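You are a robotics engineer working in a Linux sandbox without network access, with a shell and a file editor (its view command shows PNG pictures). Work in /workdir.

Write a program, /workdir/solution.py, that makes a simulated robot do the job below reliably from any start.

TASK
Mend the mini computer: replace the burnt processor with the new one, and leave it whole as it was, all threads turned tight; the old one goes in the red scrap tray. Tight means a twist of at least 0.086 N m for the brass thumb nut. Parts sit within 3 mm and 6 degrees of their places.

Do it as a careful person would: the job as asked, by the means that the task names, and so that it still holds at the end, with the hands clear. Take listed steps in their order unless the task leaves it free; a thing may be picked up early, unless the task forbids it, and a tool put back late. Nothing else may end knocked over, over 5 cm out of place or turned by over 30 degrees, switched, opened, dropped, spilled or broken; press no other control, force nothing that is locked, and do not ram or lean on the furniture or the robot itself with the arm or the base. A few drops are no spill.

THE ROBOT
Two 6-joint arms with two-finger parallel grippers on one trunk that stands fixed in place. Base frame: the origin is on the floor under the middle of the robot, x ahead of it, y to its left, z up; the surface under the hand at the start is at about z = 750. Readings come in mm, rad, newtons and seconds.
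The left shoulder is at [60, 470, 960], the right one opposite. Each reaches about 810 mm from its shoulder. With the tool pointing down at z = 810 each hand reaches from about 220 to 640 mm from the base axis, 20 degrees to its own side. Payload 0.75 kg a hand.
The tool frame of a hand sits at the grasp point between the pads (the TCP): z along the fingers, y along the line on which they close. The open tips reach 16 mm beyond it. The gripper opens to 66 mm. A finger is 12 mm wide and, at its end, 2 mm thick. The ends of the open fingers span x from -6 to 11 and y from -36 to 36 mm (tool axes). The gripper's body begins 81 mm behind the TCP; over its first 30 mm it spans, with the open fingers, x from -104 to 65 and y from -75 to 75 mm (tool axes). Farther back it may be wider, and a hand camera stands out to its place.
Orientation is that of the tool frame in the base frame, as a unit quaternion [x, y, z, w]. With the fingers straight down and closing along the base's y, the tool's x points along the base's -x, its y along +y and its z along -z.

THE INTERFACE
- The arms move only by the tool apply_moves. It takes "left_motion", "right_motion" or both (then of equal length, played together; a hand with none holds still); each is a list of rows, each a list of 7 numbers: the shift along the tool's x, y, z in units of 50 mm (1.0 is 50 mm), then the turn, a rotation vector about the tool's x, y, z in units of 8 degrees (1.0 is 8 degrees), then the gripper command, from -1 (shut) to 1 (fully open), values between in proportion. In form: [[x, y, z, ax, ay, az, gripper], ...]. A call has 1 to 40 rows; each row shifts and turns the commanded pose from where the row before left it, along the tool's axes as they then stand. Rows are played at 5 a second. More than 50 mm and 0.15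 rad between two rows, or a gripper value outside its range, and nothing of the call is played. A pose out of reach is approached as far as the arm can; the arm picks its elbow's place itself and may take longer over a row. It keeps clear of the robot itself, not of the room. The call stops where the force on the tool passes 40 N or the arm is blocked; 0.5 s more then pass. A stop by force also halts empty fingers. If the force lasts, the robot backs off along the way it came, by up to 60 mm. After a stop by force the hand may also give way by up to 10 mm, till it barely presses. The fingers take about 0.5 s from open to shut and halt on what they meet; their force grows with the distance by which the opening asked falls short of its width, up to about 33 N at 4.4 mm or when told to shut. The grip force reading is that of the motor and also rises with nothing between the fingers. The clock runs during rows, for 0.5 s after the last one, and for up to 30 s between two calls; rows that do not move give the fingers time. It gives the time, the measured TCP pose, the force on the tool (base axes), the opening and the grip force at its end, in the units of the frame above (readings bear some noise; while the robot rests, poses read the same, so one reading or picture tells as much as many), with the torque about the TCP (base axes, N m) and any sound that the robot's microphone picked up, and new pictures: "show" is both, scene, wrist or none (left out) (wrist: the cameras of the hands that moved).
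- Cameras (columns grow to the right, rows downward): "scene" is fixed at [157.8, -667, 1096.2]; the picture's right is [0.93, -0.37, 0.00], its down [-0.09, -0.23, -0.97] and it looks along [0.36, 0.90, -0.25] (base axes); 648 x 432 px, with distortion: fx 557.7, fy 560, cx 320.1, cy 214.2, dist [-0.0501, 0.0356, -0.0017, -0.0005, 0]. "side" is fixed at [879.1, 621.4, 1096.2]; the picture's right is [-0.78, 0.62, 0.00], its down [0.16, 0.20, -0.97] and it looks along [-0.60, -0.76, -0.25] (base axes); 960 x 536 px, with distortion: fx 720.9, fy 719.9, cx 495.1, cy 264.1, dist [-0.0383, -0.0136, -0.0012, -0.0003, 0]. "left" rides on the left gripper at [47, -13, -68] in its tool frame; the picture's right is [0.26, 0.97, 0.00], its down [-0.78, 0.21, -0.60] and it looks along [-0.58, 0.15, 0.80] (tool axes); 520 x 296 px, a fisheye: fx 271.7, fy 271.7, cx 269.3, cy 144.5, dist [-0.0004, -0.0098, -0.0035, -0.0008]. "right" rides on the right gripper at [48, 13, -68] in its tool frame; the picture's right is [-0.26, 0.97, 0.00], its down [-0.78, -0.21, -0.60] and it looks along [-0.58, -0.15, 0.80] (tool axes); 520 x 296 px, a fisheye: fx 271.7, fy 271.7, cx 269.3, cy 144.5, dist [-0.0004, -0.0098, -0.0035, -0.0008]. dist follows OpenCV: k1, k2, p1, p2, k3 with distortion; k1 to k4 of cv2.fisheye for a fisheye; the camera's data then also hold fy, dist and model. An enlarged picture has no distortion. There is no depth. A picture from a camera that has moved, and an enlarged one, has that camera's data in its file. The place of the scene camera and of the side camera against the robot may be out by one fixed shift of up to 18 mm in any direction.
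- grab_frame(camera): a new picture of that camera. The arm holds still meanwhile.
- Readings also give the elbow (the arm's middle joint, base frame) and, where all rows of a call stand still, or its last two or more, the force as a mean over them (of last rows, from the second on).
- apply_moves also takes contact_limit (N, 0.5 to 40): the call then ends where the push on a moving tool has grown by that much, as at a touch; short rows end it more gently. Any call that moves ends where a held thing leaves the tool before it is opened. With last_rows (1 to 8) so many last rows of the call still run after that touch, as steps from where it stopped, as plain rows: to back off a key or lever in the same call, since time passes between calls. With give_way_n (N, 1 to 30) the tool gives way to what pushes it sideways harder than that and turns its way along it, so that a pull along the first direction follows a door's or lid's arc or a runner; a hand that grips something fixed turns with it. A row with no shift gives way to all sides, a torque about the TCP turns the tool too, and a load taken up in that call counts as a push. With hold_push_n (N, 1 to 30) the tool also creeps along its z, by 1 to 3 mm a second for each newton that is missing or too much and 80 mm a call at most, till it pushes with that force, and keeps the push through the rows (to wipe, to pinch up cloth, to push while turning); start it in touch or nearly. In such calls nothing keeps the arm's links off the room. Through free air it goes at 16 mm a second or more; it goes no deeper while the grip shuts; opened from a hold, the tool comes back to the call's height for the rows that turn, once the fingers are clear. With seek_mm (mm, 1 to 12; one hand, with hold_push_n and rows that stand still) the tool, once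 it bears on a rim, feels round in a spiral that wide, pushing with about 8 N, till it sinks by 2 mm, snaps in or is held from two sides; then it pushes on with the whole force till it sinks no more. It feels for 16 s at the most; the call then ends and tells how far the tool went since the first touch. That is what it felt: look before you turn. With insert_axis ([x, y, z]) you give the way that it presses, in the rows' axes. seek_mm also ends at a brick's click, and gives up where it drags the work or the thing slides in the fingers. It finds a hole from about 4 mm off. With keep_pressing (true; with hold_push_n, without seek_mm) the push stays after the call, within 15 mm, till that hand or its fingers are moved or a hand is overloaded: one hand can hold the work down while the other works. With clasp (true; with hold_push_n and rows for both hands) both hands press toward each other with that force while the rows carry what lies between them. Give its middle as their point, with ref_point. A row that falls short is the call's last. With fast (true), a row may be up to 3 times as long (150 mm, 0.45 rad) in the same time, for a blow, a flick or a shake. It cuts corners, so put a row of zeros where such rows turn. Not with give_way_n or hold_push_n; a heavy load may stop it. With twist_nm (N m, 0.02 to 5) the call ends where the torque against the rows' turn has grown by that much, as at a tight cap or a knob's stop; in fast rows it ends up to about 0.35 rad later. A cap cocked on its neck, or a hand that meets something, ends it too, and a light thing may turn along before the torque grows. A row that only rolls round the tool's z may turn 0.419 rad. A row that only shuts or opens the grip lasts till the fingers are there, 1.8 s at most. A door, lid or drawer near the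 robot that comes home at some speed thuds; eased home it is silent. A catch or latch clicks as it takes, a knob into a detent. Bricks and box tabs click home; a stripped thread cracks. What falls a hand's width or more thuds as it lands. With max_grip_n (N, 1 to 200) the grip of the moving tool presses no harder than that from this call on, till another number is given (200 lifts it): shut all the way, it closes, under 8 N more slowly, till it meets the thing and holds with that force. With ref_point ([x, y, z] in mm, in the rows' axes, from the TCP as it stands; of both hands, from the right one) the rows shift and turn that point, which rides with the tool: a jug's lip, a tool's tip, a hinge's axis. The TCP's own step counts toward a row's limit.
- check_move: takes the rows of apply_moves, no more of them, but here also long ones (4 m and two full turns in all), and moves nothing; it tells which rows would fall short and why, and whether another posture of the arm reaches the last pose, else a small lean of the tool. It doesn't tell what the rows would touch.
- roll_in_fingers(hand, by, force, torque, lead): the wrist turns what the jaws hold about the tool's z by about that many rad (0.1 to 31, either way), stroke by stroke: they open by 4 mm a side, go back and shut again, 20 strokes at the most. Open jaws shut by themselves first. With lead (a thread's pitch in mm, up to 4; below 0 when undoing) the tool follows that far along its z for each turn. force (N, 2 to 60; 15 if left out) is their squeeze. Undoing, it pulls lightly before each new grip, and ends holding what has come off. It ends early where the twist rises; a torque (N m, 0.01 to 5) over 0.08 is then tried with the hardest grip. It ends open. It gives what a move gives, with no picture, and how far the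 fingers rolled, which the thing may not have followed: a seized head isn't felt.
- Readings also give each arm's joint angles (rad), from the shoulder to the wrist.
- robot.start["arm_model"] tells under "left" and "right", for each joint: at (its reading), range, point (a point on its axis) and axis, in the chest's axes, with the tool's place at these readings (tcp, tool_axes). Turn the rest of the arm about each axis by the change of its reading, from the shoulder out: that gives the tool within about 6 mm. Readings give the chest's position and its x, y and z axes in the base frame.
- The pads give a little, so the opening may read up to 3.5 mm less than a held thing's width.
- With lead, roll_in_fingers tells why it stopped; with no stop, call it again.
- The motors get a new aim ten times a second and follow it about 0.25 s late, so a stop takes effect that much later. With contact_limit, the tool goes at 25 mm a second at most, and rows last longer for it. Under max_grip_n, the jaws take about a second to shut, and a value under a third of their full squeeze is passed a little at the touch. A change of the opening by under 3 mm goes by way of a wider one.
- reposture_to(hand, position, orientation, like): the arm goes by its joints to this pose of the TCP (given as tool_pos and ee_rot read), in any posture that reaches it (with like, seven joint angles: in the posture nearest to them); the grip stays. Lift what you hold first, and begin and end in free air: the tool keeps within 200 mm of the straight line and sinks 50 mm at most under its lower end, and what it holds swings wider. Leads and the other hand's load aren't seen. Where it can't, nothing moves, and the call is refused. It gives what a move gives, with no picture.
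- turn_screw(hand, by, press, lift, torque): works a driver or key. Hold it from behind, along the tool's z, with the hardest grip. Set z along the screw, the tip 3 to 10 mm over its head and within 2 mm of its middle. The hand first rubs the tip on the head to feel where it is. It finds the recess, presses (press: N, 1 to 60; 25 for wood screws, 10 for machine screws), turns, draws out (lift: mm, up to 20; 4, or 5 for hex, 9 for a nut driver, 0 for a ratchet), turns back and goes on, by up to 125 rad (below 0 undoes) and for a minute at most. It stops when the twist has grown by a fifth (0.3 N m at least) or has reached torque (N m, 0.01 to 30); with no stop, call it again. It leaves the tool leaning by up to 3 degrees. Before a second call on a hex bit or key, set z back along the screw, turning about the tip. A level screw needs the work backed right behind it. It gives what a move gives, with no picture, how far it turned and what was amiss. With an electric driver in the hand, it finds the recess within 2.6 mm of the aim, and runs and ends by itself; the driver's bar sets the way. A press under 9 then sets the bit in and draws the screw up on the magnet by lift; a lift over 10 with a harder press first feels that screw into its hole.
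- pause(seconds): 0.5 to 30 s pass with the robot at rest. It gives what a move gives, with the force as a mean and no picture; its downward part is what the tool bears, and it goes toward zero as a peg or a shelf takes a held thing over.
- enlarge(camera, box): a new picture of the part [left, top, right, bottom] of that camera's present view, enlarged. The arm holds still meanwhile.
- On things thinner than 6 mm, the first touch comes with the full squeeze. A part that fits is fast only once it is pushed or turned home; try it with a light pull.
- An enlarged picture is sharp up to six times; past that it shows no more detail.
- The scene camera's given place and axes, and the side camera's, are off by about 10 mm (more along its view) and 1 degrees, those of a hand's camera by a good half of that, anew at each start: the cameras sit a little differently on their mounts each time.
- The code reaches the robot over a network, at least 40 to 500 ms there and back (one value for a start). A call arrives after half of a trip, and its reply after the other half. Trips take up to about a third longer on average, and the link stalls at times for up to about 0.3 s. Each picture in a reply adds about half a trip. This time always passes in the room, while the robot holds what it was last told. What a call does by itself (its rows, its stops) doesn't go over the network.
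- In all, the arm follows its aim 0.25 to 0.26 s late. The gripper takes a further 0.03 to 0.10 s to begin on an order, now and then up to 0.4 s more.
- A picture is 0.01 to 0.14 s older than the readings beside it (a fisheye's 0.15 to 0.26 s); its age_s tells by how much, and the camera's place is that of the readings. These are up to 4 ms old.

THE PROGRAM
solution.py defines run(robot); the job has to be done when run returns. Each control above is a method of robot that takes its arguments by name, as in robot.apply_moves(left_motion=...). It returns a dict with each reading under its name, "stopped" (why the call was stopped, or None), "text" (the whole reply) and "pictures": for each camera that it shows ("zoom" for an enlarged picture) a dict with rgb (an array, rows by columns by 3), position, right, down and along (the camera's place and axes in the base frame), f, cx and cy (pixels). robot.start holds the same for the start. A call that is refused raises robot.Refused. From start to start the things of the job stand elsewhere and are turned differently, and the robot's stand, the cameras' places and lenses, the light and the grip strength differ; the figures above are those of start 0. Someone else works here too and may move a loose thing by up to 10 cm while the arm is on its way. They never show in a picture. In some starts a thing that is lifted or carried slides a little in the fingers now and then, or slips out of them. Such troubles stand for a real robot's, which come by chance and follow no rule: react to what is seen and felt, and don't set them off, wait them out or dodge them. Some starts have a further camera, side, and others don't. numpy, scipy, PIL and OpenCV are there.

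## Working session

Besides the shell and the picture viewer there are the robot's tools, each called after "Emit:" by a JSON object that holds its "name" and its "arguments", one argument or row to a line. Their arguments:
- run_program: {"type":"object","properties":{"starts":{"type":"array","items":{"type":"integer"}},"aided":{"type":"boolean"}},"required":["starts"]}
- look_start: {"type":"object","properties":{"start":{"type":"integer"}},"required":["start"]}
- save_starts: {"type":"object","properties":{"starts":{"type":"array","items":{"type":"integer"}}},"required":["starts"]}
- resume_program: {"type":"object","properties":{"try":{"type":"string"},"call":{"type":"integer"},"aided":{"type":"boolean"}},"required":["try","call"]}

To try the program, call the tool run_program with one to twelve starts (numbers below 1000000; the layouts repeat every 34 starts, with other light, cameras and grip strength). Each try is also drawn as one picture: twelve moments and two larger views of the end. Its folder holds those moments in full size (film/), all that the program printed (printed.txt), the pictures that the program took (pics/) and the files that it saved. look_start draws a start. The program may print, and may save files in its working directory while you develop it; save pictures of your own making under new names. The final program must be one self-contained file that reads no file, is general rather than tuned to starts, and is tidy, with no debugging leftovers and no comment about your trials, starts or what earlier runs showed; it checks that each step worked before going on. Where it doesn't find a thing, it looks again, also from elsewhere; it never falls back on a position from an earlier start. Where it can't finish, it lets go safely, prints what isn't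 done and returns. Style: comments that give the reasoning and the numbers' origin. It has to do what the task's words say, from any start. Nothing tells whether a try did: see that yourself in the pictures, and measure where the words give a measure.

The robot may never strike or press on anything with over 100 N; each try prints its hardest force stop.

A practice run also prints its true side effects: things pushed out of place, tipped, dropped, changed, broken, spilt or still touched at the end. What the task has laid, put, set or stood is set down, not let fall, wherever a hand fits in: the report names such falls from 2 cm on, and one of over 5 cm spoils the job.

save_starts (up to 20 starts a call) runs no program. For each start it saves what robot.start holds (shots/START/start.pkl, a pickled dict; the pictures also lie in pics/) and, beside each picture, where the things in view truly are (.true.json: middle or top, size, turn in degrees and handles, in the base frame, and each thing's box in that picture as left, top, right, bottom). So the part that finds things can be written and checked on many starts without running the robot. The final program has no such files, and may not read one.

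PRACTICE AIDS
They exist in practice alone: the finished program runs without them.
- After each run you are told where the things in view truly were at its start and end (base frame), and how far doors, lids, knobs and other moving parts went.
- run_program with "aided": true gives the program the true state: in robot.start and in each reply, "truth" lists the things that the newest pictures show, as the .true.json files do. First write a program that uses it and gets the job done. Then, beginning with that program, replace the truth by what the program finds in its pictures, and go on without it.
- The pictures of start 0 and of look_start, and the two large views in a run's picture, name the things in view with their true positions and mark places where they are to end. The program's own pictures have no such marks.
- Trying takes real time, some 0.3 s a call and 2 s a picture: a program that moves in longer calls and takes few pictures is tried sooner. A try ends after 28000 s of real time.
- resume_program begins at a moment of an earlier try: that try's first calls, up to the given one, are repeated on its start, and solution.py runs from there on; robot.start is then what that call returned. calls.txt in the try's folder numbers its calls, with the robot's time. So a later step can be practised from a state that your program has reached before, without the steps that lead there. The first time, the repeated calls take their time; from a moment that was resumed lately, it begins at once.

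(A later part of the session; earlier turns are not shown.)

```bash
cd /workdir; sed -n '770,985p' runs/033_start214/log.txt | cut -c1-175
```

```text
  535 fit fan bracket 0.88/292  [-0.7  0.  -0.6] [ 0.1 -0.1 -0.1]  0.1s
  536 move [333.  289.6 772.8]@-12 err [-2.5  1.1 -2.2] [0.2 0.6 0.7] F [-2.9, 2.1, 4.0]
  537 move [333.8 289.2 773.5]@-12 err [ 1.  -0.4  0.4] [-0.1 -0.3 -0.3] F [-2.0, 0.4, -8.3]
  538 grip 0 -> 56.3 33.2 moved [0.5 0.  0.5]
  539 move [335.3 288.9 786.4]@-13 err [ 1.1 -0.3  0.2] [-0.  -0.2  0.4] F [-0.5, 1.0, -8.5] gap 56.3
  540 fit fan bracket 0.84/269  [ 0.9 -0.   0.4] [-0.1 -0.2  0.4] hand [ -9.4  -0.  -22.8] [-0.1  0.2  0.4] 0.1s
 > 540 t836 insert L fan bracket
  541 move [312.1  32.1 850.4]@-98 err [ 3.7  0.4 -2.6] [ 0.7 -0.4  0.3] F [-6.8, 12.2, 1.2] gap 56.3
  542 fit computer 0.98/104  [ 1.1 -0.9  0.1] [ 0.1 -0.1  0.2] at [312.9  40.1 750.6]@-97 0.1s
  542 fit fan bracket 0.79/269  [ 0.1  0.  -0.1] [0.2 0.1 0.4] hand [ -9.4   0.  -23. ] [0.2 0.2 0.4] SEAT [-2.2  4.3 17.3] tilt 1.1 yaw 0.0 0.2s
  543 move [311.6  31.1 840.6]@-97 err [2.1 0.5 1.3] [ 0.1 -0.5 -0.4] F [-0.3, -0.6, 3.6] gap 56.3
  544 move [311.6  31.1 840.6]@-97 err [ 0.9  0.8 -0.2] [ 0.2 -0.1  0.8] F [-0.2, -0.4, 2.4] gap 56.3
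  545 move [311.6  31.1 840.6]@-97 err [ 0.6  1.7 -1.1] [ 0.3 -0.1 -0. ] F [2.1, -4.3, 4.5] gap 56.3
  546 move [311.6  31.1 840.6]@-97 err [ 0.8  1.  -1.2] [ 0.3 -0.1 -0.5] F [-5.4, 11.1, 0.6] gap 56.3
  547 move [311.6  31.1 840.6]@-97 err [ 1.5 -0.3 -0.7] [-0.  -0.2 -0.2] F [2.8, -3.7, -6.6] gap 56.3
  548 move [311.6  31.1 840.6]@-97 err [-0.5  1.6  0.2] [ 0.3  0.2 -0. ] F [7.5, -14.5, -5.3] gap 56.3
  549 move [311.6  31.1 840.6]@-97 err [0.4 0.  0.2] [-0.1 -0.   0.2] F [-4.2, 6.4, 1.4] gap 56.3
  550 fit computer 0.98/179  [ 0.5 -0.1 -0.1] [-0.1 -0.  -0.1] at [312.7  39.6 750.5]@-97 0.2s
  550 fit fan bracket 0.80/269  [-0.  0.  0.] [0.2 0.  0.4] hand [ -9.4   0.  -22.9] [0.2 0.2 0.4] SEAT [-0.7  0.3 10.4] tilt 0.4 yaw 0.2 0.1s
  551 move [311.7  30.4 832.4]@-97 err [ 0.4 -0.1  0.8] [ 0.1  0.1 -0.3] F [-7.0, 11.6, 1.6] gap 56.3
  552 fit computer 0.97/189  [-0.2  0.1 -0.5] [-0.2 -0.1 -0. ] at [312.8  39.8 750. ]@-97 0.2s
  552 fit fan bracket 0.84/269  [-0.   0.   0.1] [ 0.3 -0.1  0.4] hand [ -9.4   0.  -22.9] [0.3 0.1 0.4] SEAT [0.3 0.4 3.4] tilt 0.1 yaw -0.2 0.1s
  ## 553 apply_moves {} ['heard: snap']
  553 move [311.9  30.6 826.9]@-97 err [ 0.6 -0.1  3.4] [ 0.  -0.2  0. ] F [-0.4, -1.7, 10.3] gap 56.3
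  554 fit computer 0.97/185  [0.  0.7 0.5] [-0.1 -0.1  0. ] at [313.5  39.7 750.5]@-97 0.2s
  554 fit fan bracket 0.81/255  [0. 0. 0.] [ 0.2 -0.1  0.4] hand [ -9.4   0.  -22.9] [0.2 0.1 0.4] SEAT [ 0.   0.1 -0.1] tilt 0.0 yaw -0.0 0.1s
 > 554 t853 let_go L fan bracket computer
  555 grip 66 -> 65.8 0.1 moved [ 4.2  2.8 -3.1]
  556 move [316.9  33.2 850.2]@-97 err [-0.7  0.  -0.6] [ 0.3  0.3 -0.2] F [-0.6, 0.0, -7.5]
  557 fit computer 0.98/323  [-0.   0.1 -0.2] [-0.1 -0.1  0.1] at [313.6  39.7 750.3]@-97 0.2s
  557 fit fan bracket 0.89/278  [ 0.  -0.1  0. ] [0.2 0.  0.1]  SEAT [ 0.1 -0.  -0.1] tilt 0.2 yaw 0.0 0.0s
< attempt True
=== step 17 slide the computer back call 557 t 856.3
> 557 t856 attempt slide_back
 > 557 t856 slide [319.6  -2.3 750.2]@-97
  558 move [239.8 -17.5 812.5]@-97 err [ 3.4 -0.4  0.7] [ 0.1 -0.6  0.2] F [1.3, -1.8, 4.9]
  559 fit computer 0.79/127  [-0.6 -1.4 -1.5] [-0.2 -0.7 -0.1] at [312.3  40.5 748.8]@-97 0.2s
  560 move [238.5 -16.2 793.7]@-97 err [1.3 0.4 0.2] [ 0.4 -0.  -0. ] F [0.9, -2.9, 3.6]
  561 fit computer 0.73/123  [0.2 0.1 0.7] [ 0.1 -0.1 -0. ] at [312.4  40.3 749.5]@-97 0.2s
  563 grip 0 -> 2.8 33.0 moved [-0.7 -1.   0.5]
  564 move [243.8 -39.6 781.3]@-97 err [2.8 6.  0.7] [1.1 0.3 2.6] F [-9.3, 26.3, 8.3] gap 3.1
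  565 move [247.8 -63.  783. ]@-97 err [ 7.5  7.7 -1.5] [1.3 0.5 3.5] F [-11.5, 28.9, 5.3] gap 3.4
  566 grip 14 -> 13.6 0.0 moved [-5.7 -5.7  1.1]
  567 move [249.5 -61.  825.6]@-97 err [-0.6  0.5 -3.3] [0.5 0.1 0.1] F [1.9, -3.2, -6.9]
  568 fit computer 0.89/220  [-4.4 -4.7 -1. ] [-0.1 -0.2  4.7] at [319.3  11.3 749.2]@-89 0.1s
< attempt True
=== step 18 put the chip rest back call 568 t 870.5
> 568 t870 attempt put_back chip rest
< attempt True
=== step 19 put the burnt processor in the tray call 568 t 870.5
> 568 t870 attempt scrap burnt processor
 > 568 t870 scrap burnt processor
  > 568 t870 withdraw L
   569 move [ 340.   423.1 1020.2]@-0 err [-12.    1.3  -0. ] [-1.3 -0.7  0.5] F [9.9, -1.6, 1.5]
  > 569 t875 calibrate R 3 anchored=True
   570 move [257.6 -34.1 968.2]@62 err [-1.9  0.4 -3.5] [-0.7 -0.1  0. ] F [-4.5, -10.8, -2.9]
   571 fit computer 0.90/1260  [-13.9  10.4  -1.1] [-0.7 -0.3  3.8] at [329.4  25.4 748. ]@-85 1.1s
   572 move [308.1 -14.2 921.7]@112 err [-0.7  1.3 -0.8] [-0.1  0.2 -0.3] F [-9.1, -17.3, -3.2]
   573 fit computer 0.95/973  [-7.9  1.6  4.3] [0.1 0.  0.4] at [322.4  21.4 754.6]@-88 0.8s
   574 move [254.8  35.4 904.2]@7 err [-1.3 -1.  -2.8] [-0.6 -0.1 -0.4] F [6.6, 19.4, -0.5]
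   575 fit computer 0.89/947  [ 0.5 -0.1  0.3] [-0.2 -0.   0.1] at [326.4  20.8 750.6]@-87 0.5s
   576 move [294.1 -10.2 863. ]@62 err [-0.5 -0.9  1.3] [ 0.1  0.  -0.4] F [7.2, 14.7, -4.1]
   577 fit computer 0.83/839  [ 2.7 -1.5 -0.1] [-0.3 -0.2 -0.2] at [325.2  18.8 750.3]@-87 0.6s
   578 move [313.6  22.6 865. ]@52 err [-1.1  0.2 -0.7] [ 0.2  0.1 -0.2] F [-10.8, -20.1, -1.2]
   579 fit computer 0.89/752  [-2.2  1.5  1.3] [ 0.  -0.3 -0. ] at [328.7  25.3 752. ]@-87 0.5s
   offsets [ 0.94 -0.94  1.44 -0.57 -1.25  3.3 ] [328.8  25.5 750.6]@-87
  > 579 t894 find R scrap tray
   580 move [ 346.4  -81.8 1017.2]@48 err [ 3.   2.5 -2.1] [ 0.6 -0.1  0. ] F [14.6, 20.3, 4.2]
   > 581 t898 hunt R View scrap tray (420,-70.00) 280 1.00
    search [('[ 396.  -162.   750.6]@10', 0.93), ('[ 448.  -162.   750.6]@0', 0.57), ('[ 380.  -114.   750.6]@20', 0.55)] 0.1s
    582 fit scrap tray 0.67/358  [-5.7  1.9  0.3] [ 0.  -0.1 -3.6]  0.2s
    582 fit scrap tray 0.48/358 BAD [-3.7 13.2 15.3] [-3.5  0.5 -3.5]  0.2s
   < hunt True
  > 582 t898 any_grip R burnt processor
   TROUBLE the right hand doesn't reach the burnt processor
  > 582 t898 withdraw R
   583 move [ 340.  -422.9 1020.6]@-0 err [-2.   0.9  4.4] [ 0.9 -0.8 -0.2] F [8.8, 1.6, 2.6]
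  > 583 t909 take L burnt processor
   584 move [451.6 232.1 795.3]@-10 err [  1.2  -3.1 -10.9] [-0.4  0.4  0.7] F [1.2, -0.1, 4.3]
   585 fit burnt processor 0.24/242 BAD [ 4.   7.1 -1.3] [-0.1  0.2  3.2]  0.1s
   585 fit burnt processor 0.51/204 BAD [ 13.9 -12.2   8.8] [-0.9  0.6  2.7]  0.4s
   TROUBLE the burnt processor isn't seen where it should be
  TROUBLE the burnt processor isn't seen where it should be
 PRINT Setback: the burnt processor isn't seen where it should be.
 > 585 t912 recover burnt processor
  587 move [452.8 229.2 804.4]@-10 err [ 1.2 -1.4 -0.4] [-0.1 -0.5 -0.4] F [1.2, -0.2, -7.3]
  > 587 t915 refind L computer
   588 move [286.7  50.9 936.3]@-59 err [ 0.2 -2.2  0.8] [-0.1 -0.3 -0.2] F [-0.1, -0.1, -6.4]
   589 grip 66.0 -> 65.5 0.1 moved [ 0.1 -0.2  1.5]
   590 fit computer 0.63/887  [ 5.4 -8.9  0.4] [ 0.1  0.1 -1.5] at [320.1  19.7 751. ]@-89 0.4s
  > 590 t919 refind L burnt processor
   591 move [426.7 231.6 842.6]@-31 err [-1.2 -0.2  3.6] [-0.5 -0.3 -0.1] F [9.9, -6.1, -2.5]
   592 fit burnt processor 0.35/248 BAD [-6.8 -2.2 -6.4] [ 0.1  0.5 -3.9]  0.1s
   592 fit burnt processor 0.42/248 BAD [ 20.7 -15.6  -4. ] [ 4.6 -7.4  5.5]  0.2s
   593 move [431.1 219.  842.6]@3 err [ 0.1  1.3 -2.9] [-0.1  0.2  0.1] F [-9.5, 7.8, 1.1]
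   594 fit burnt processor 0.32/248 BAD [-3.8 -5.4 -1.3] [-0.   0.1 -1.5]  0.1s
   594 fit burnt processor 0.49/248 BAD [24.6 13.7 -6. ] [ 6.9 -3.1  8. ]  0.2s
   > 594 t926 seek L burnt processor
    595 move [438.6 307.  924.1]@-101 err [-1.5  0.2 -0.3] [-0.3 -0.1 -0.2] F [12.3, -4.5, -2.2]
    596 fit computer 0.84/1294  [11.5  3.8  0.1] [-0.1 -0.2  0.1] at [324.1   8.3 751. ]@-89 0.2s
    597 move [418.9 221.2 938.6]@-31 err [-0.1 -1.6 -0.4] [-0.2  0.3 -0. ] F [-9.1, 6.0, -0.9]
    598 fit computer 0.94/131  [10.4  2.9 -0.1] [-0.3 -0.1 -0.4] at [323.2   9.4 750.9]@-89 0.2s
    599 move [409.6 168.2 924.1]@39 err [ 1.6 -0.3 -0.5] [ 0.  -0.2 -0.1] F [9.8, -10.2, -1.6]
    600 fit computer 0.00/0 BAD [0. 0. 0.] [0. 0. 0.] at [320.1  19.7 751. ]@-89 0.0s
    > 600 t938 examine L burnt processor
     601 move [407.6 261.8 839.5]@54 err [ 0.5 -2.7  1.8] [-0.3  0.1 -0.2] F [2.5, -1.8, 4.4]
     602 fit computer 0.00/0 BAD [0. 0. 0.] [0. 0. 0.] at [320.1  19.7 751. ]@-89 0.0s
     603 move [382.7 296.6 839.5]@-26 err [-2.5 -1.6  0.3] [-0.3 -0.2  0.1] F [10.3, -6.1, -4.4]
     604 fit computer 0.00/0 BAD [0. 0. 0.] [0. 0. 0.] at [320.1  19.7 751. ]@-89 0.0s
     605 move [412.7 327.2 839.5]@-106 err [-0.5  0.8 -2. ] [-0.3 -0.1  0.1] F [-9.7, 3.1, 0.6]
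     606 fit computer 0.84/1420  [9.8 5.4 0.3] [ 0.1 -0.1  0.1] at [325.8  10.  751.3]@-89 0.2s
    < examine True
  > 606 t953 refind L scrap tray
   607 move [ 342.9 -108.5  860.7]@-62 err [ 2.3 -1.2 -1.6] [ 0.8 -0.9 -0.4] F [-8.9, 18.5, -0.2]
   608 fit scrap tray 0.23/358 BAD [ 4.5 -3.3 -0.4] [ 0.9  0.2 -2.7]  0.1s
   608 fit scrap tray 0.70/317  [-17.8 -18.8  -1.9] [-0.7 -0.2 -1.9]  0.4s
 > 608 t962 scrap burnt processor
  > 608 t962 any_grip R burnt processor
   TROUBLE the right hand doesn't reach the burnt processor
  > 608 t962 take L burnt processor
   609 move [419.8 294.8 795.3]@-11 err [-8.   2.4  1.2] [-0.2  0.5  0.2] F [2.3, -1.5, 3.9]
   610 fit burnt processor 0.84/248  [ 1.   0.2 -0. ] [-0.1 -0.7 -0.1]  0.1s
   611 move [421.2 295.  777.3]@-11 err [-0.6 -0.2 -1. ] [ 0.1 -0.1 -0.4] F [-8.7, 3.0, 3.5]
   612 fit burnt processor 0.81/248  [-0.2  0.3  0. ] [-0.3 -0.4 -0.2]  0.1s
   615 grip 0 -> 36.4 32.8 moved [2.2 5.9 0.2]
   616 move [423.9 300.5 780.1]@-10 err [-0.8 -6.8 -0.4] [-0.5 -0.2 -1.1] F [-0.8, 0.2, -7.9] gap 36.4
   617 fit burnt processor 0.83/211  [1.1 0.  0.6] [ 0.2  0.  -0.5] hand [ -3.5   0.  -14.6] [ 0.2  0.1 -0.5] 0.1s
  > 617 t982 set_down L burnt processor hand_over
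   > 617 t982 hand_over L burnt processor
   < hand_over [456.    4.  750.6]@-35
   618 move [457.5   3.7 795.5]@-35 err [ 1.7 -0.4 -2.8] [ 0.3 -0.3 -0. ] F [-15.0, 17.9, 2.2] gap 36.4
   619 fit burnt processor 0.80/210  [ 0.2  0.  -0.2] [ 0.5 -0.1 -0.4] hand [ -3.4   0.  -14.8] [ 0.5 -0.  -0.4] 0.1s
   620 move [457.4   3.9 774.7]@-35 err [2.5 3.7 0.1] [ 0.8 -0.1  0.4] F [2.3, -3.6, 4.5] gap 36.4
   > 621 t989 let_go L burnt processor None
    622 grip 48 -> 48.4 0.5 moved [-0.5 -1.7  0.2]
    623 move [456.7   8.3 788.8]@-35 err [-2.3  2.4 -6.3] [ 0.7  0.4 -0.6] F [14.3, -17.2, -5.7]
    624 fit burnt processor 0.81/248  [-0.1 -0.1  0.2] [-0.3 -0.5  0.2]  0.1s
  > 624 t992 withdraw L
   625 move [ 340.   423.1 1020.6]@-0 err [-7.1  0.2  3.5] [-0.7 -0.7 -0.1] F [9.4, -1.1, 2.9]
  > 625 t998 take R burnt processor
   626 move [455.    4.  794.7]@55 err [-2.1  0.6 -8.4] [-0.7  0.3  0.5] F [-10.3, -12.3, 2.7]
   627 fit burnt processor 0.31/248 BAD [-5.2 -7.4  0.5] [-0.3  0.1  2.7]  0.1s
   627 fit burnt processor 0.85/248  [-6.5 23.6  1.1] [0.4 1.  1.8]  0.3s
   627 move [465.4  29.1 777.8]@57 err [-12.5 -24.5   8.5] [-1.6 -0.3 -1.3] F [-10.3, -12.3, 2.7]
   TROUBLE the right arm can't reach [461.  21. 781.]
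  TROUBLE the right arm can't reach [461.  21. 781.]
 PRINT Setback: the right arm can't reach [461.  21. 781.].
 > 627 t1002 recover burnt processor
  629 move [451.1   2.3 806.4]@55 err [-1.5 -1.8 -2.5] [-0.7  0.6  0. ] F [17.0, 19.8, -5.9]
  > 629 t1005 refind R computer
   630 move [278.1 -10.1 921.2]@62 err [-1.4 -2.3  0.3] [-0.1 -0.4 -0.2] F [7.1, 16.3, -1.3]
   631 grip 66.0 -> 66.0 0.1 moved [0.  0.  0.5]
   632 fit computer 0.87/1086  [-4.8  8.9 -0.6] [-0.  -0.2  1.4] at [328.9  24.7 750.4]@-87 0.4s
  > 632 t1009 refind R burnt processor
   633 move [438.2  14.1 824.5]@51 err [ 2.3  1.9 -0.5] [ 0.3  0.1 -0.2] F [-10.6, -13.8, 1.9]
   634 fit burnt processor 0.87/248  [-0.6 -0.7  0.4] [-0.3  0.  -0.1]  0.1s
  > 634 t1012 refind R scrap tray
   635 move [ 340.1 -190.1  861.6]@43 err [-5.  -3.6  3.4] [ 0.6 -0.1 -0.3] F [8.5, 7.8, -4.2]
   636 fit scrap tray 0.41/318 BAD [0.2 4.  1.1] [0.6 1.5 2.3]  0.2s
   636 fit scrap tray 0.84/358  [16.7 17.7  2.4] [0.8 0.7 1.6]  0.4s
 > 636 t1016 scrap burnt processor
  > 636 t1016 take R burnt processor
   637 move [460.9  23.5 795.8]@57 err [ 0.6  0.6 -7.4] [-0.2  0.5 -0.1] F [-12.7, -14.2, 3.8]
   638 fit burnt processor 0.85/248  [ 0.4  0.6 -0.6] [-0.6  0.  -0.2]  0.1s
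   639 move [464.2  27.7 777.9]@56 err [-0.7 -1.9 -0.9] [-0.6  0.6  0.2] F [-14.7, -17.6, 2.5]
   640 move [464.2  27.7 777.9]@56 err [-1.4 -3.4 -1.5] [-0.3  0.4 -0.3] F [19.5, 22.1, -7.0]
   641 move [464.2  27.7 777.9]@56 err [-0.8 -0.2  3. ] [-0.1 -0.2 -0. ] F [-9.0, -12.4, 3.4]
   642 fit burnt processor 0.82/248  [-0.3 -0.1 -0.1] [-0.6  0.2 -0. ]  0.1s
   TROUBLE the right arm can't reach [465.  30. 767.]
  TROUBLE the right arm can't reach [465.  30. 767.]
 PRINT Setback: the right arm can't reach [465.  30. 767.].
 > 642 t1023 recover burnt processor
  644 move [460.8  23.8 800.9]@56 err [-1.7 -0.8 -3.6] [-0.2  0.1  0.4] F [19.0, 23.3, -4.4]
  > 644 t1026 refind R computer
   645 move [286.7  -4.5 920.6]@61 err [-1.4  2.   3.9] [ 0.6 -0.6  0.1] F [7.5, 16.5, -0.8]
   646 grip 66.0 -> 65.9 0.0 moved [-0.4 -0.9 -0. ]
   647 fit computer 0.89/1073  [-1.3  0.1  0.8] [ 0.1 -0.  -0. ] at [329.   26.1 751.2]@-87 0.2s
  > 647 t1030 refind R burnt processor
   648 move [437.8  14.3 824.2]@51 err [ 1.5 -2.2 -2.7] [-0.2  0.6 -0.4] F [-12.5, -15.5, 2.5]
   649 fit burnt processor 0.88/248  [ 0.2 -0.9  0.2] [-0.5  0.  -0.1]  0.1s
  > 649 t1033 refind R scrap tray
   650 move [ 355.5 -171.5  863.8]@43 err [-0.9  0.3  3.5] [ 0.7 -0.6  0.2] F [9.0, 9.4, -2.8]
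   651 fit scrap tray 0.70/317  [-0.3  0.2  0.1] [0.1 0.6 0.1]  0.1s
 > 651 t1036 scrap burnt processor
  > 651 t1036 take R burnt processor
   652 move [461.1  23.2 795.3]@56 err [-1.5 -0.2 -5. ] [-0.3  0.5 -0.2] F [-13.2, -16.5, 3.5]
   653 fit burnt processor 0.86/248  [-0.6  1.5  1. ] [-0.7  0.1  0.1]  0.1s
   654 move [463.9  28.5 778.9]@56 err [ 0.1 -0.7 -0.8] [-0.1  0.1 -0.1] F [-16.2, -17.4, 2.8]
   655 fit burnt processor 0.82/248  [-0.1 -0.  -0.2] [0.1 0.3 0.2]  0.1s
   657 grip 0 -> 36.3 33.1 moved [-2.1  3.3 -0.7]
   658 move [463.4  33.9 781.1]@57 err [ 2.6 -3.8 -7.9] [-0.5  0.5 -0.5] F [1.4, 3.2, -7.9] gap 36.3
   659 fit burnt processor 0.81/206  [-2.6  0.2 -1.8] [-0.6  0.4 -0.1] hand [ -3.1  -0.2 -17.4] [ 23.4  -0.8 178.3] 0.1s
  660 move [ 355.3 -171.4  863.9]@43 err [2.5 2.9 1.7] [ 0.5 -0.5  0.1] F [9.2, 8.5, -5.5] gap 36.3
  661 fit burnt processor 0.78/207  [0.5 0.1 0.3] [-0.4  1.4  0.4] hand [ -3.5  -0.1 -17. ] [ -21.2    0.6 -178.4] 0.1s
  661 fit scrap tray 0.68/235  [0.  0.2 0.3] [-0.2  0.6 -0. ]  0.1s
  662 move [ 388.9 -162.6  803.9]@43 err [-0.9 -0.5  1.1] [ 0.2 -0.1  0.2] F [0.5, 1.2, 4.3] gap 36.3
  663 fit burnt processor 0.80/206  [-0.   0.1  0. ] [-0.4 -0.   0.2] hand [ -3.5  -0.1 -17. ] [ -21.3    0.7 -178.6] 0.1s
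  663 fit scrap tray 0.73/212  [ 0.3 -0.6  0.1] [ 0.4  0.8 -0.1]  0.1s
  664 move [ 389.2 -163.3  778. ]@43 err [-0.4  1.1  0.1] [ 0.2 -0.   0. ] F [-1.4, -0.8, 3.9] gap 36.3
  > 665 t1054 let_go R burnt processor None
   666 grip 48 -> 48.3 0.0 moved [0. 0. 0.]
   667 move [ 385.7 -164.9  792.2]@43 err [2.  1.3 2.7] [ 0.2 -0.3  0. ] F [7.2, 7.0, -7.9]
   668 fit burnt processor 0.93/248  [-0.6 -1.9 -0.4] [-0.3  0.1 -0.3]  0.1s
< attempt True
> 668 t1058 attempt stand_clear tries=3
 670 move [ 384.  -166.9  814.2]@43 err [1.3 1.  2.2] [ 0.3 -0.3 -0. ] F [7.2, 7.9, -6.8]
 > 670 t1060 withdraw R
  671 move [ 340.  -422.9 1020.6]@-0 err [-2.1  0.1  0.7] [ 0.9 -0.2 -0.3] F [6.4, 2.1, -1.2]
< attempt True
```

```bash
cd /workdir; for f in runs/033_start*/log.txt runs/029_start*/log.txt; do awk '/fit computer/&&!c{last=$0} /calibrate R/{c=1} c&&/offsets/{sub(/.*at /,"",last); print FILENAME, last, $0; exit}' $f; done | cut -c1-160; echo; for f in runs/033_start*/log.txt; do awk '/> .* take /{t=$6" "$7} /grip 0 /&&t{getline; if($2=="move"){e=$0; sub(/.*err \[/,"",e); sub(/\].*/,"",e); n=split(e,a," "); printf "%s:%s ", substr(t,1,7),a[n]}; t=""}' $f; echo; done; cat src/a_geometry.py | head -120
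```

```text
runs/033_start204/log.txt [476.8  56.  751.1]@-74 0.2s    offsets [-0.15  0.85 -1.47 -1.68  2.13  1.97] [473.7  52.7 750.1]@-75
runs/033_start205/log.txt [425.3 -32.4 749.9]@-125 0.1s    offsets [-0.34  0.28 -0.23 -0.69  1.92 -2.59] [427.3 -31.9 749.8]@-123
runs/033_start206/log.txt [444.8  16.4 750.2]@-112 0.2s    offsets [ 1.65  0.97 -0.94 -4.53  2.19 -2.06] [443.3  12.2 749.2]@-111
runs/033_start207/log.txt [442.6  80.  749.1]@-150 0.2s    offsets [-0.02  0.42 -0.68 -1.31  0.82 -0.97] [439.   75.6 749.2]@-151
runs/033_start208/log.txt [415.2 158.5 749.5]@-81 0.2s    offsets [-0.02  0.65 -0.99 -1.72  1.53  3.29] [414.3 157.2 749.4]@-81
runs/033_start209/log.txt [429.1 182.1 749.8]@-97 0.1s    offsets [ 1.13 -0.59  1.18 -1.95 -1.02  0.27] [433.5 189.3 750.3]@-97
runs/033_start210/log.txt [433.9  94.6 749.5]@-100 0.1s    offsets [-0.23 -0.55  0.71  0.45  0.66 -0.98] [434.5  96.4 750. ]@-101
runs/033_start211/log.txt [471.2  81.9 750.8]@-92 0.1s    offsets [ 0.95  1.48 -2.54 -2.27  0.62  1.83] [465.6  74.8 749.7]@-92
runs/033_start212/log.txt [479.7 -35.5 751.6]@-64 0.2s    offsets [ 1.19  0.65 -0.56 -4.84  1.22  0.68] [471.7 -44.1 750. ]@-64
runs/033_start213/log.txt [318.3 115.  748. ]@-87 0.1s    offsets [ 0.99 -0.32  1.22 -0.78 -2.63 -2.05] [323.6 124.9 749.7]@-87
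runs/033_start214/log.txt [319.3  11.3 749.2]@-89 0.1s    offsets [ 0.94 -0.94  1.44 -0.57 -1.25  3.3 ] [328.8  25.5 750.6]@-87
runs/029_start1/log.txt [422.2 -21.6 748.5]@-126 0.3s    offsets [-0.43  0.49 -0.41 -0.72  1.81 -2.92] [417.8 -25.9 748.4]@-127
runs/029_start13/log.txt [367.1 103.6 752.1]@-91 0.3s    offsets [-0.23 -0.08  0.14 -1.8   1.17 -4.77] [366.  102.7 752. ]@-92
runs/029_start19/log.txt [511.3 -74.8 748.1]@-51 0.6s    offsets [-1.08 -0.32  0.89  1.98  0.9  -2.28] [514.6 -71.  748.4]@-51
runs/029_start22/log.txt [436.5  70.7 751.1]@-64 1.1s    offsets [-0.5  -0.8   0.77  1.66  2.27 -0.87] [436.7  72.4 751. ]@-65
runs/029_start40/log.txt [423.1  98.7 750.4]@-105 0.4s    offsets [-0.3  -0.36  0.18  0.44  0.98 -1.36] [424.2 100.7 750.5]@-105
runs/029_start45/log.txt [435.5  55.4 749.3]@-77 0.4s    offsets [ 0.51  0.19 -0.14 -0.4  -0.35  7.23] [437.   57.4 749.5]@-77
runs/029_start8/log.txt [479.1 -28.1 751.1]@-61 0.4s    offsets [ 1.29  0.85 -0.96 -4.89  1.56  1.01] [472.  -36.2 750.7]@-61

clamp b:1.7 heat si:-0.9 burnt p:1.4 new pro:-1.2 heat si:-2.3 clamp b:-2.7 nut0 :-2.8 nut1 :-2. fan bra:3.8 burnt p:3.6 burnt p:0.2 
chip re:-3.6 clamp b:-0.8 heat si:-2.5 burnt p:-1.4 new pro:1.7 heat si:0.4 clamp b:2. nut0 :1.1 nut1 :0.7 fan bra:1.3 chip re:-1.1 burnt p:2.4 burnt p:-6.4 
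clamp b:-1. heat si:-1.8 burnt p:-5.7 new pro:-0.6 heat si:0. clamp b:-1.7 nut0 :0.8 nut1 :-0.8 fan bra:1.3 burnt p:-0.9 burnt p:-2.1 
fan bra:-3.6 clamp b:-1.3 heat si:-3.5 heat si:-2.6 burnt p:-2.1 new pro:-0.7 new pro:-1. new pro:-9.2 new pro:0.6 heat si:-4.2 clamp b:4.5 nut0 :3. nut1 :-0.8 fan bra:3.5 burnt p:0.8 burnt p:1.4 
clamp b:0.4 heat si:-1.8 burnt p:-0.4 new pro:-0.2 heat si:-1.7 heat si:-1.9 clamp b:-1.3 nut0 :1.1 nut1 :1.4 fan bra:0.1 burnt p:0.8 burnt p:4.3 
clamp b:0.3 heat si:-3.5 burnt p:0.1 new pro:0.4 heat si:-3.3 clamp b:0.4 nut0 :2. nut1 :-0.9 fan bra:2. burnt p:1.7 burnt p:-9.4 
fan bra:-3. clamp b:0.7 heat si:-2.1 burnt p:-4.1 new pro:-0.8 heat si:-1. clamp b:0.5 nut0 :0.3 nut1 :1. fan bra:3.2 burnt p:-1. 
clamp b:-3.6 heat si:-5. burnt p:-0.5 new pro:1.8 heat si:-2.7 clamp b:2.5 nut0 :1.7 nut1 :0.8 fan bra:2.6 burnt p:3.4 burnt p:-3.4 
chip re:-9.7 clamp b:2. heat si:1.6 burnt p:-1.3 new pro:-0.6 heat si:-1.9 clamp b:-4. nut0 :2.1 nut0 :3.1 nut1 :0.1 fan bra:0.7 chip re:-2. burnt p:1.8 burnt p:-1.3 
clamp b:-1. heat si:-2.8 burnt p:2.7 new pro:-0.3 heat si:1. clamp b:1. nut0 :0.2 nut1 :0.9 fan bra:2.8 fan bra:0.5 burnt p:-6.4 burnt p:3.3 
clamp b:-1. heat si:-4.6 burnt p:-0.9 new pro:-0.7 heat si:-3.3 clamp b:2.3 nut0 :1.9 nut1 :-2.2 fan bra:0.2 burnt p:-0.4 burnt p:-7.9 
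clamp b:-2.2 heat si:-2.3 burnt p:-1.4 new pro:-0. heat si:-4.3 clamp b:-1. nut0 :1. nut1 :0. nut0 :-10.5 
import contextlib
import copy
import itertools

import cv2
import numpy as np
from scipy import ndimage
from scipy.optimize import least_squares
from scipy.spatial import ConvexHull
from scipy.spatial.transform import Rotation


# ----------------------------------------------------------------------------
# Poses: 4 x 4 matrices, millimetres
# ----------------------------------------------------------------------------

def pose(position=(0, 0, 0), rotation=None):
    T = np.eye(4)
    T[:3, 3] = position
    if rotation is not None:
        T[:3, :3] = rotation
    return T


def turn(rotvec):
    return Rotation.from_rotvec(rotvec).as_matrix()


def turn_of(R):
    return Rotation.from_matrix(R[:3, :3]).as_rotvec()


def flat(x, y, z, yaw=0.0):
    """The pose of a thing that lies level."""
    return pose((x, y, z), turn((0, 0, yaw)))


def inv(T):
    return pose(-T[:3, :3].T @ T[:3, 3], T[:3, :3].T)


def apply(T, points):
    return np.asarray(points, float) @ T[:3, :3].T + T[:3, 3]


def nudge(T, step):
    """T shifted by step[:3] and turned by step[3:], both in its own axes."""
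    return T @ pose(step[:3], turn(step[3:]))


def gap_between(A, B):
    """The step with which nudge() takes A to B."""
    D = inv(A) @ B
    return np.r_[D[:3, 3], turn_of(D)]


def yaw_of(T):
    return float(np.arctan2(T[1, 0] - T[0, 1], T[0, 0] + T[1, 1]))


def place_of(T):
    return (*T[:2, 3], yaw_of(T))


def level(T):
    return flat(*T[:3, 3], yaw_of(T))


def tilt_of(T):
    return float(np.arccos(np.clip(T[2, 2], -1, 1)))


def wrap(angle, period=2 * np.pi):
    return (angle + period / 2) % period - period / 2


def unit(v):
    return v / np.maximum(np.linalg.norm(v, axis=-1, keepdims=True), 1e-9)


DEG = np.pi / 180


# ----------------------------------------------------------------------------
# Pictures
# ----------------------------------------------------------------------------

FAINT_EDGE = 3.0        # slope of tone per pixel; the cameras' grain alone gives about 1

# Ranges of log(red / green), log(blue / green) and log(green / its median), read off the things' pictures.
ANY = (-9, 9)
TINTS = {"wood": ((-0.03, 0.48), (-0.62, -0.13), ANY),
         "green": ((-9, -0.12), (-9, 0.0), ANY),
         "blue": ((-9, -0.12), (0.2, 9), ANY),
         "red": ((0.6, 9), (-0.35, 0.35), ANY),
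         "yellow": ((-0.15, 0.5), (-9, -0.5), ANY),
         "grey": ((-0.1, 0.1), (-0.14, 0.17), ANY),
         "pale": ((-0.1, 0.1), (-0.16, 0.12), (0.25, 9)),
         "dark": ((-0.2, 0.16), (-0.17, 0.3), (-9, -0.2))}


class Picture:
    """A picture with its lens. All points are given in the camera's own axes."""

    def __init__(self, data, cast=np.zeros(2)):
        self.rgb, self.cast = np.ascontiguousarray(data["rgb"]), cast
        self.height, self.width = self.rgb.shape[:2]
        self.f = np.array([data["f"], data.get("fy", data["f"])], float)
        self.centre = np.array([data["cx"], data["cy"]], float)
        self.model, self.dist = data.get("model"), data.get("dist")
        axes = np.array([data["right"], data["down"], data["along"]], float).T
        self.told_pose = pose(data["position"], Rotation.from_matrix(axes).as_matrix())
        self.tone = cv2.GaussianBlur(self.rgb.astype(np.float32), (0, 0), 0.7)
        self.maps = {}

    def project(self, v):
        r, z = np.hypot(v[..., 0], v[..., 1]), v[..., 2]
        k = self.dist
        if self.model == "fisheye":
            angle = np.arctan2(r, z)
```

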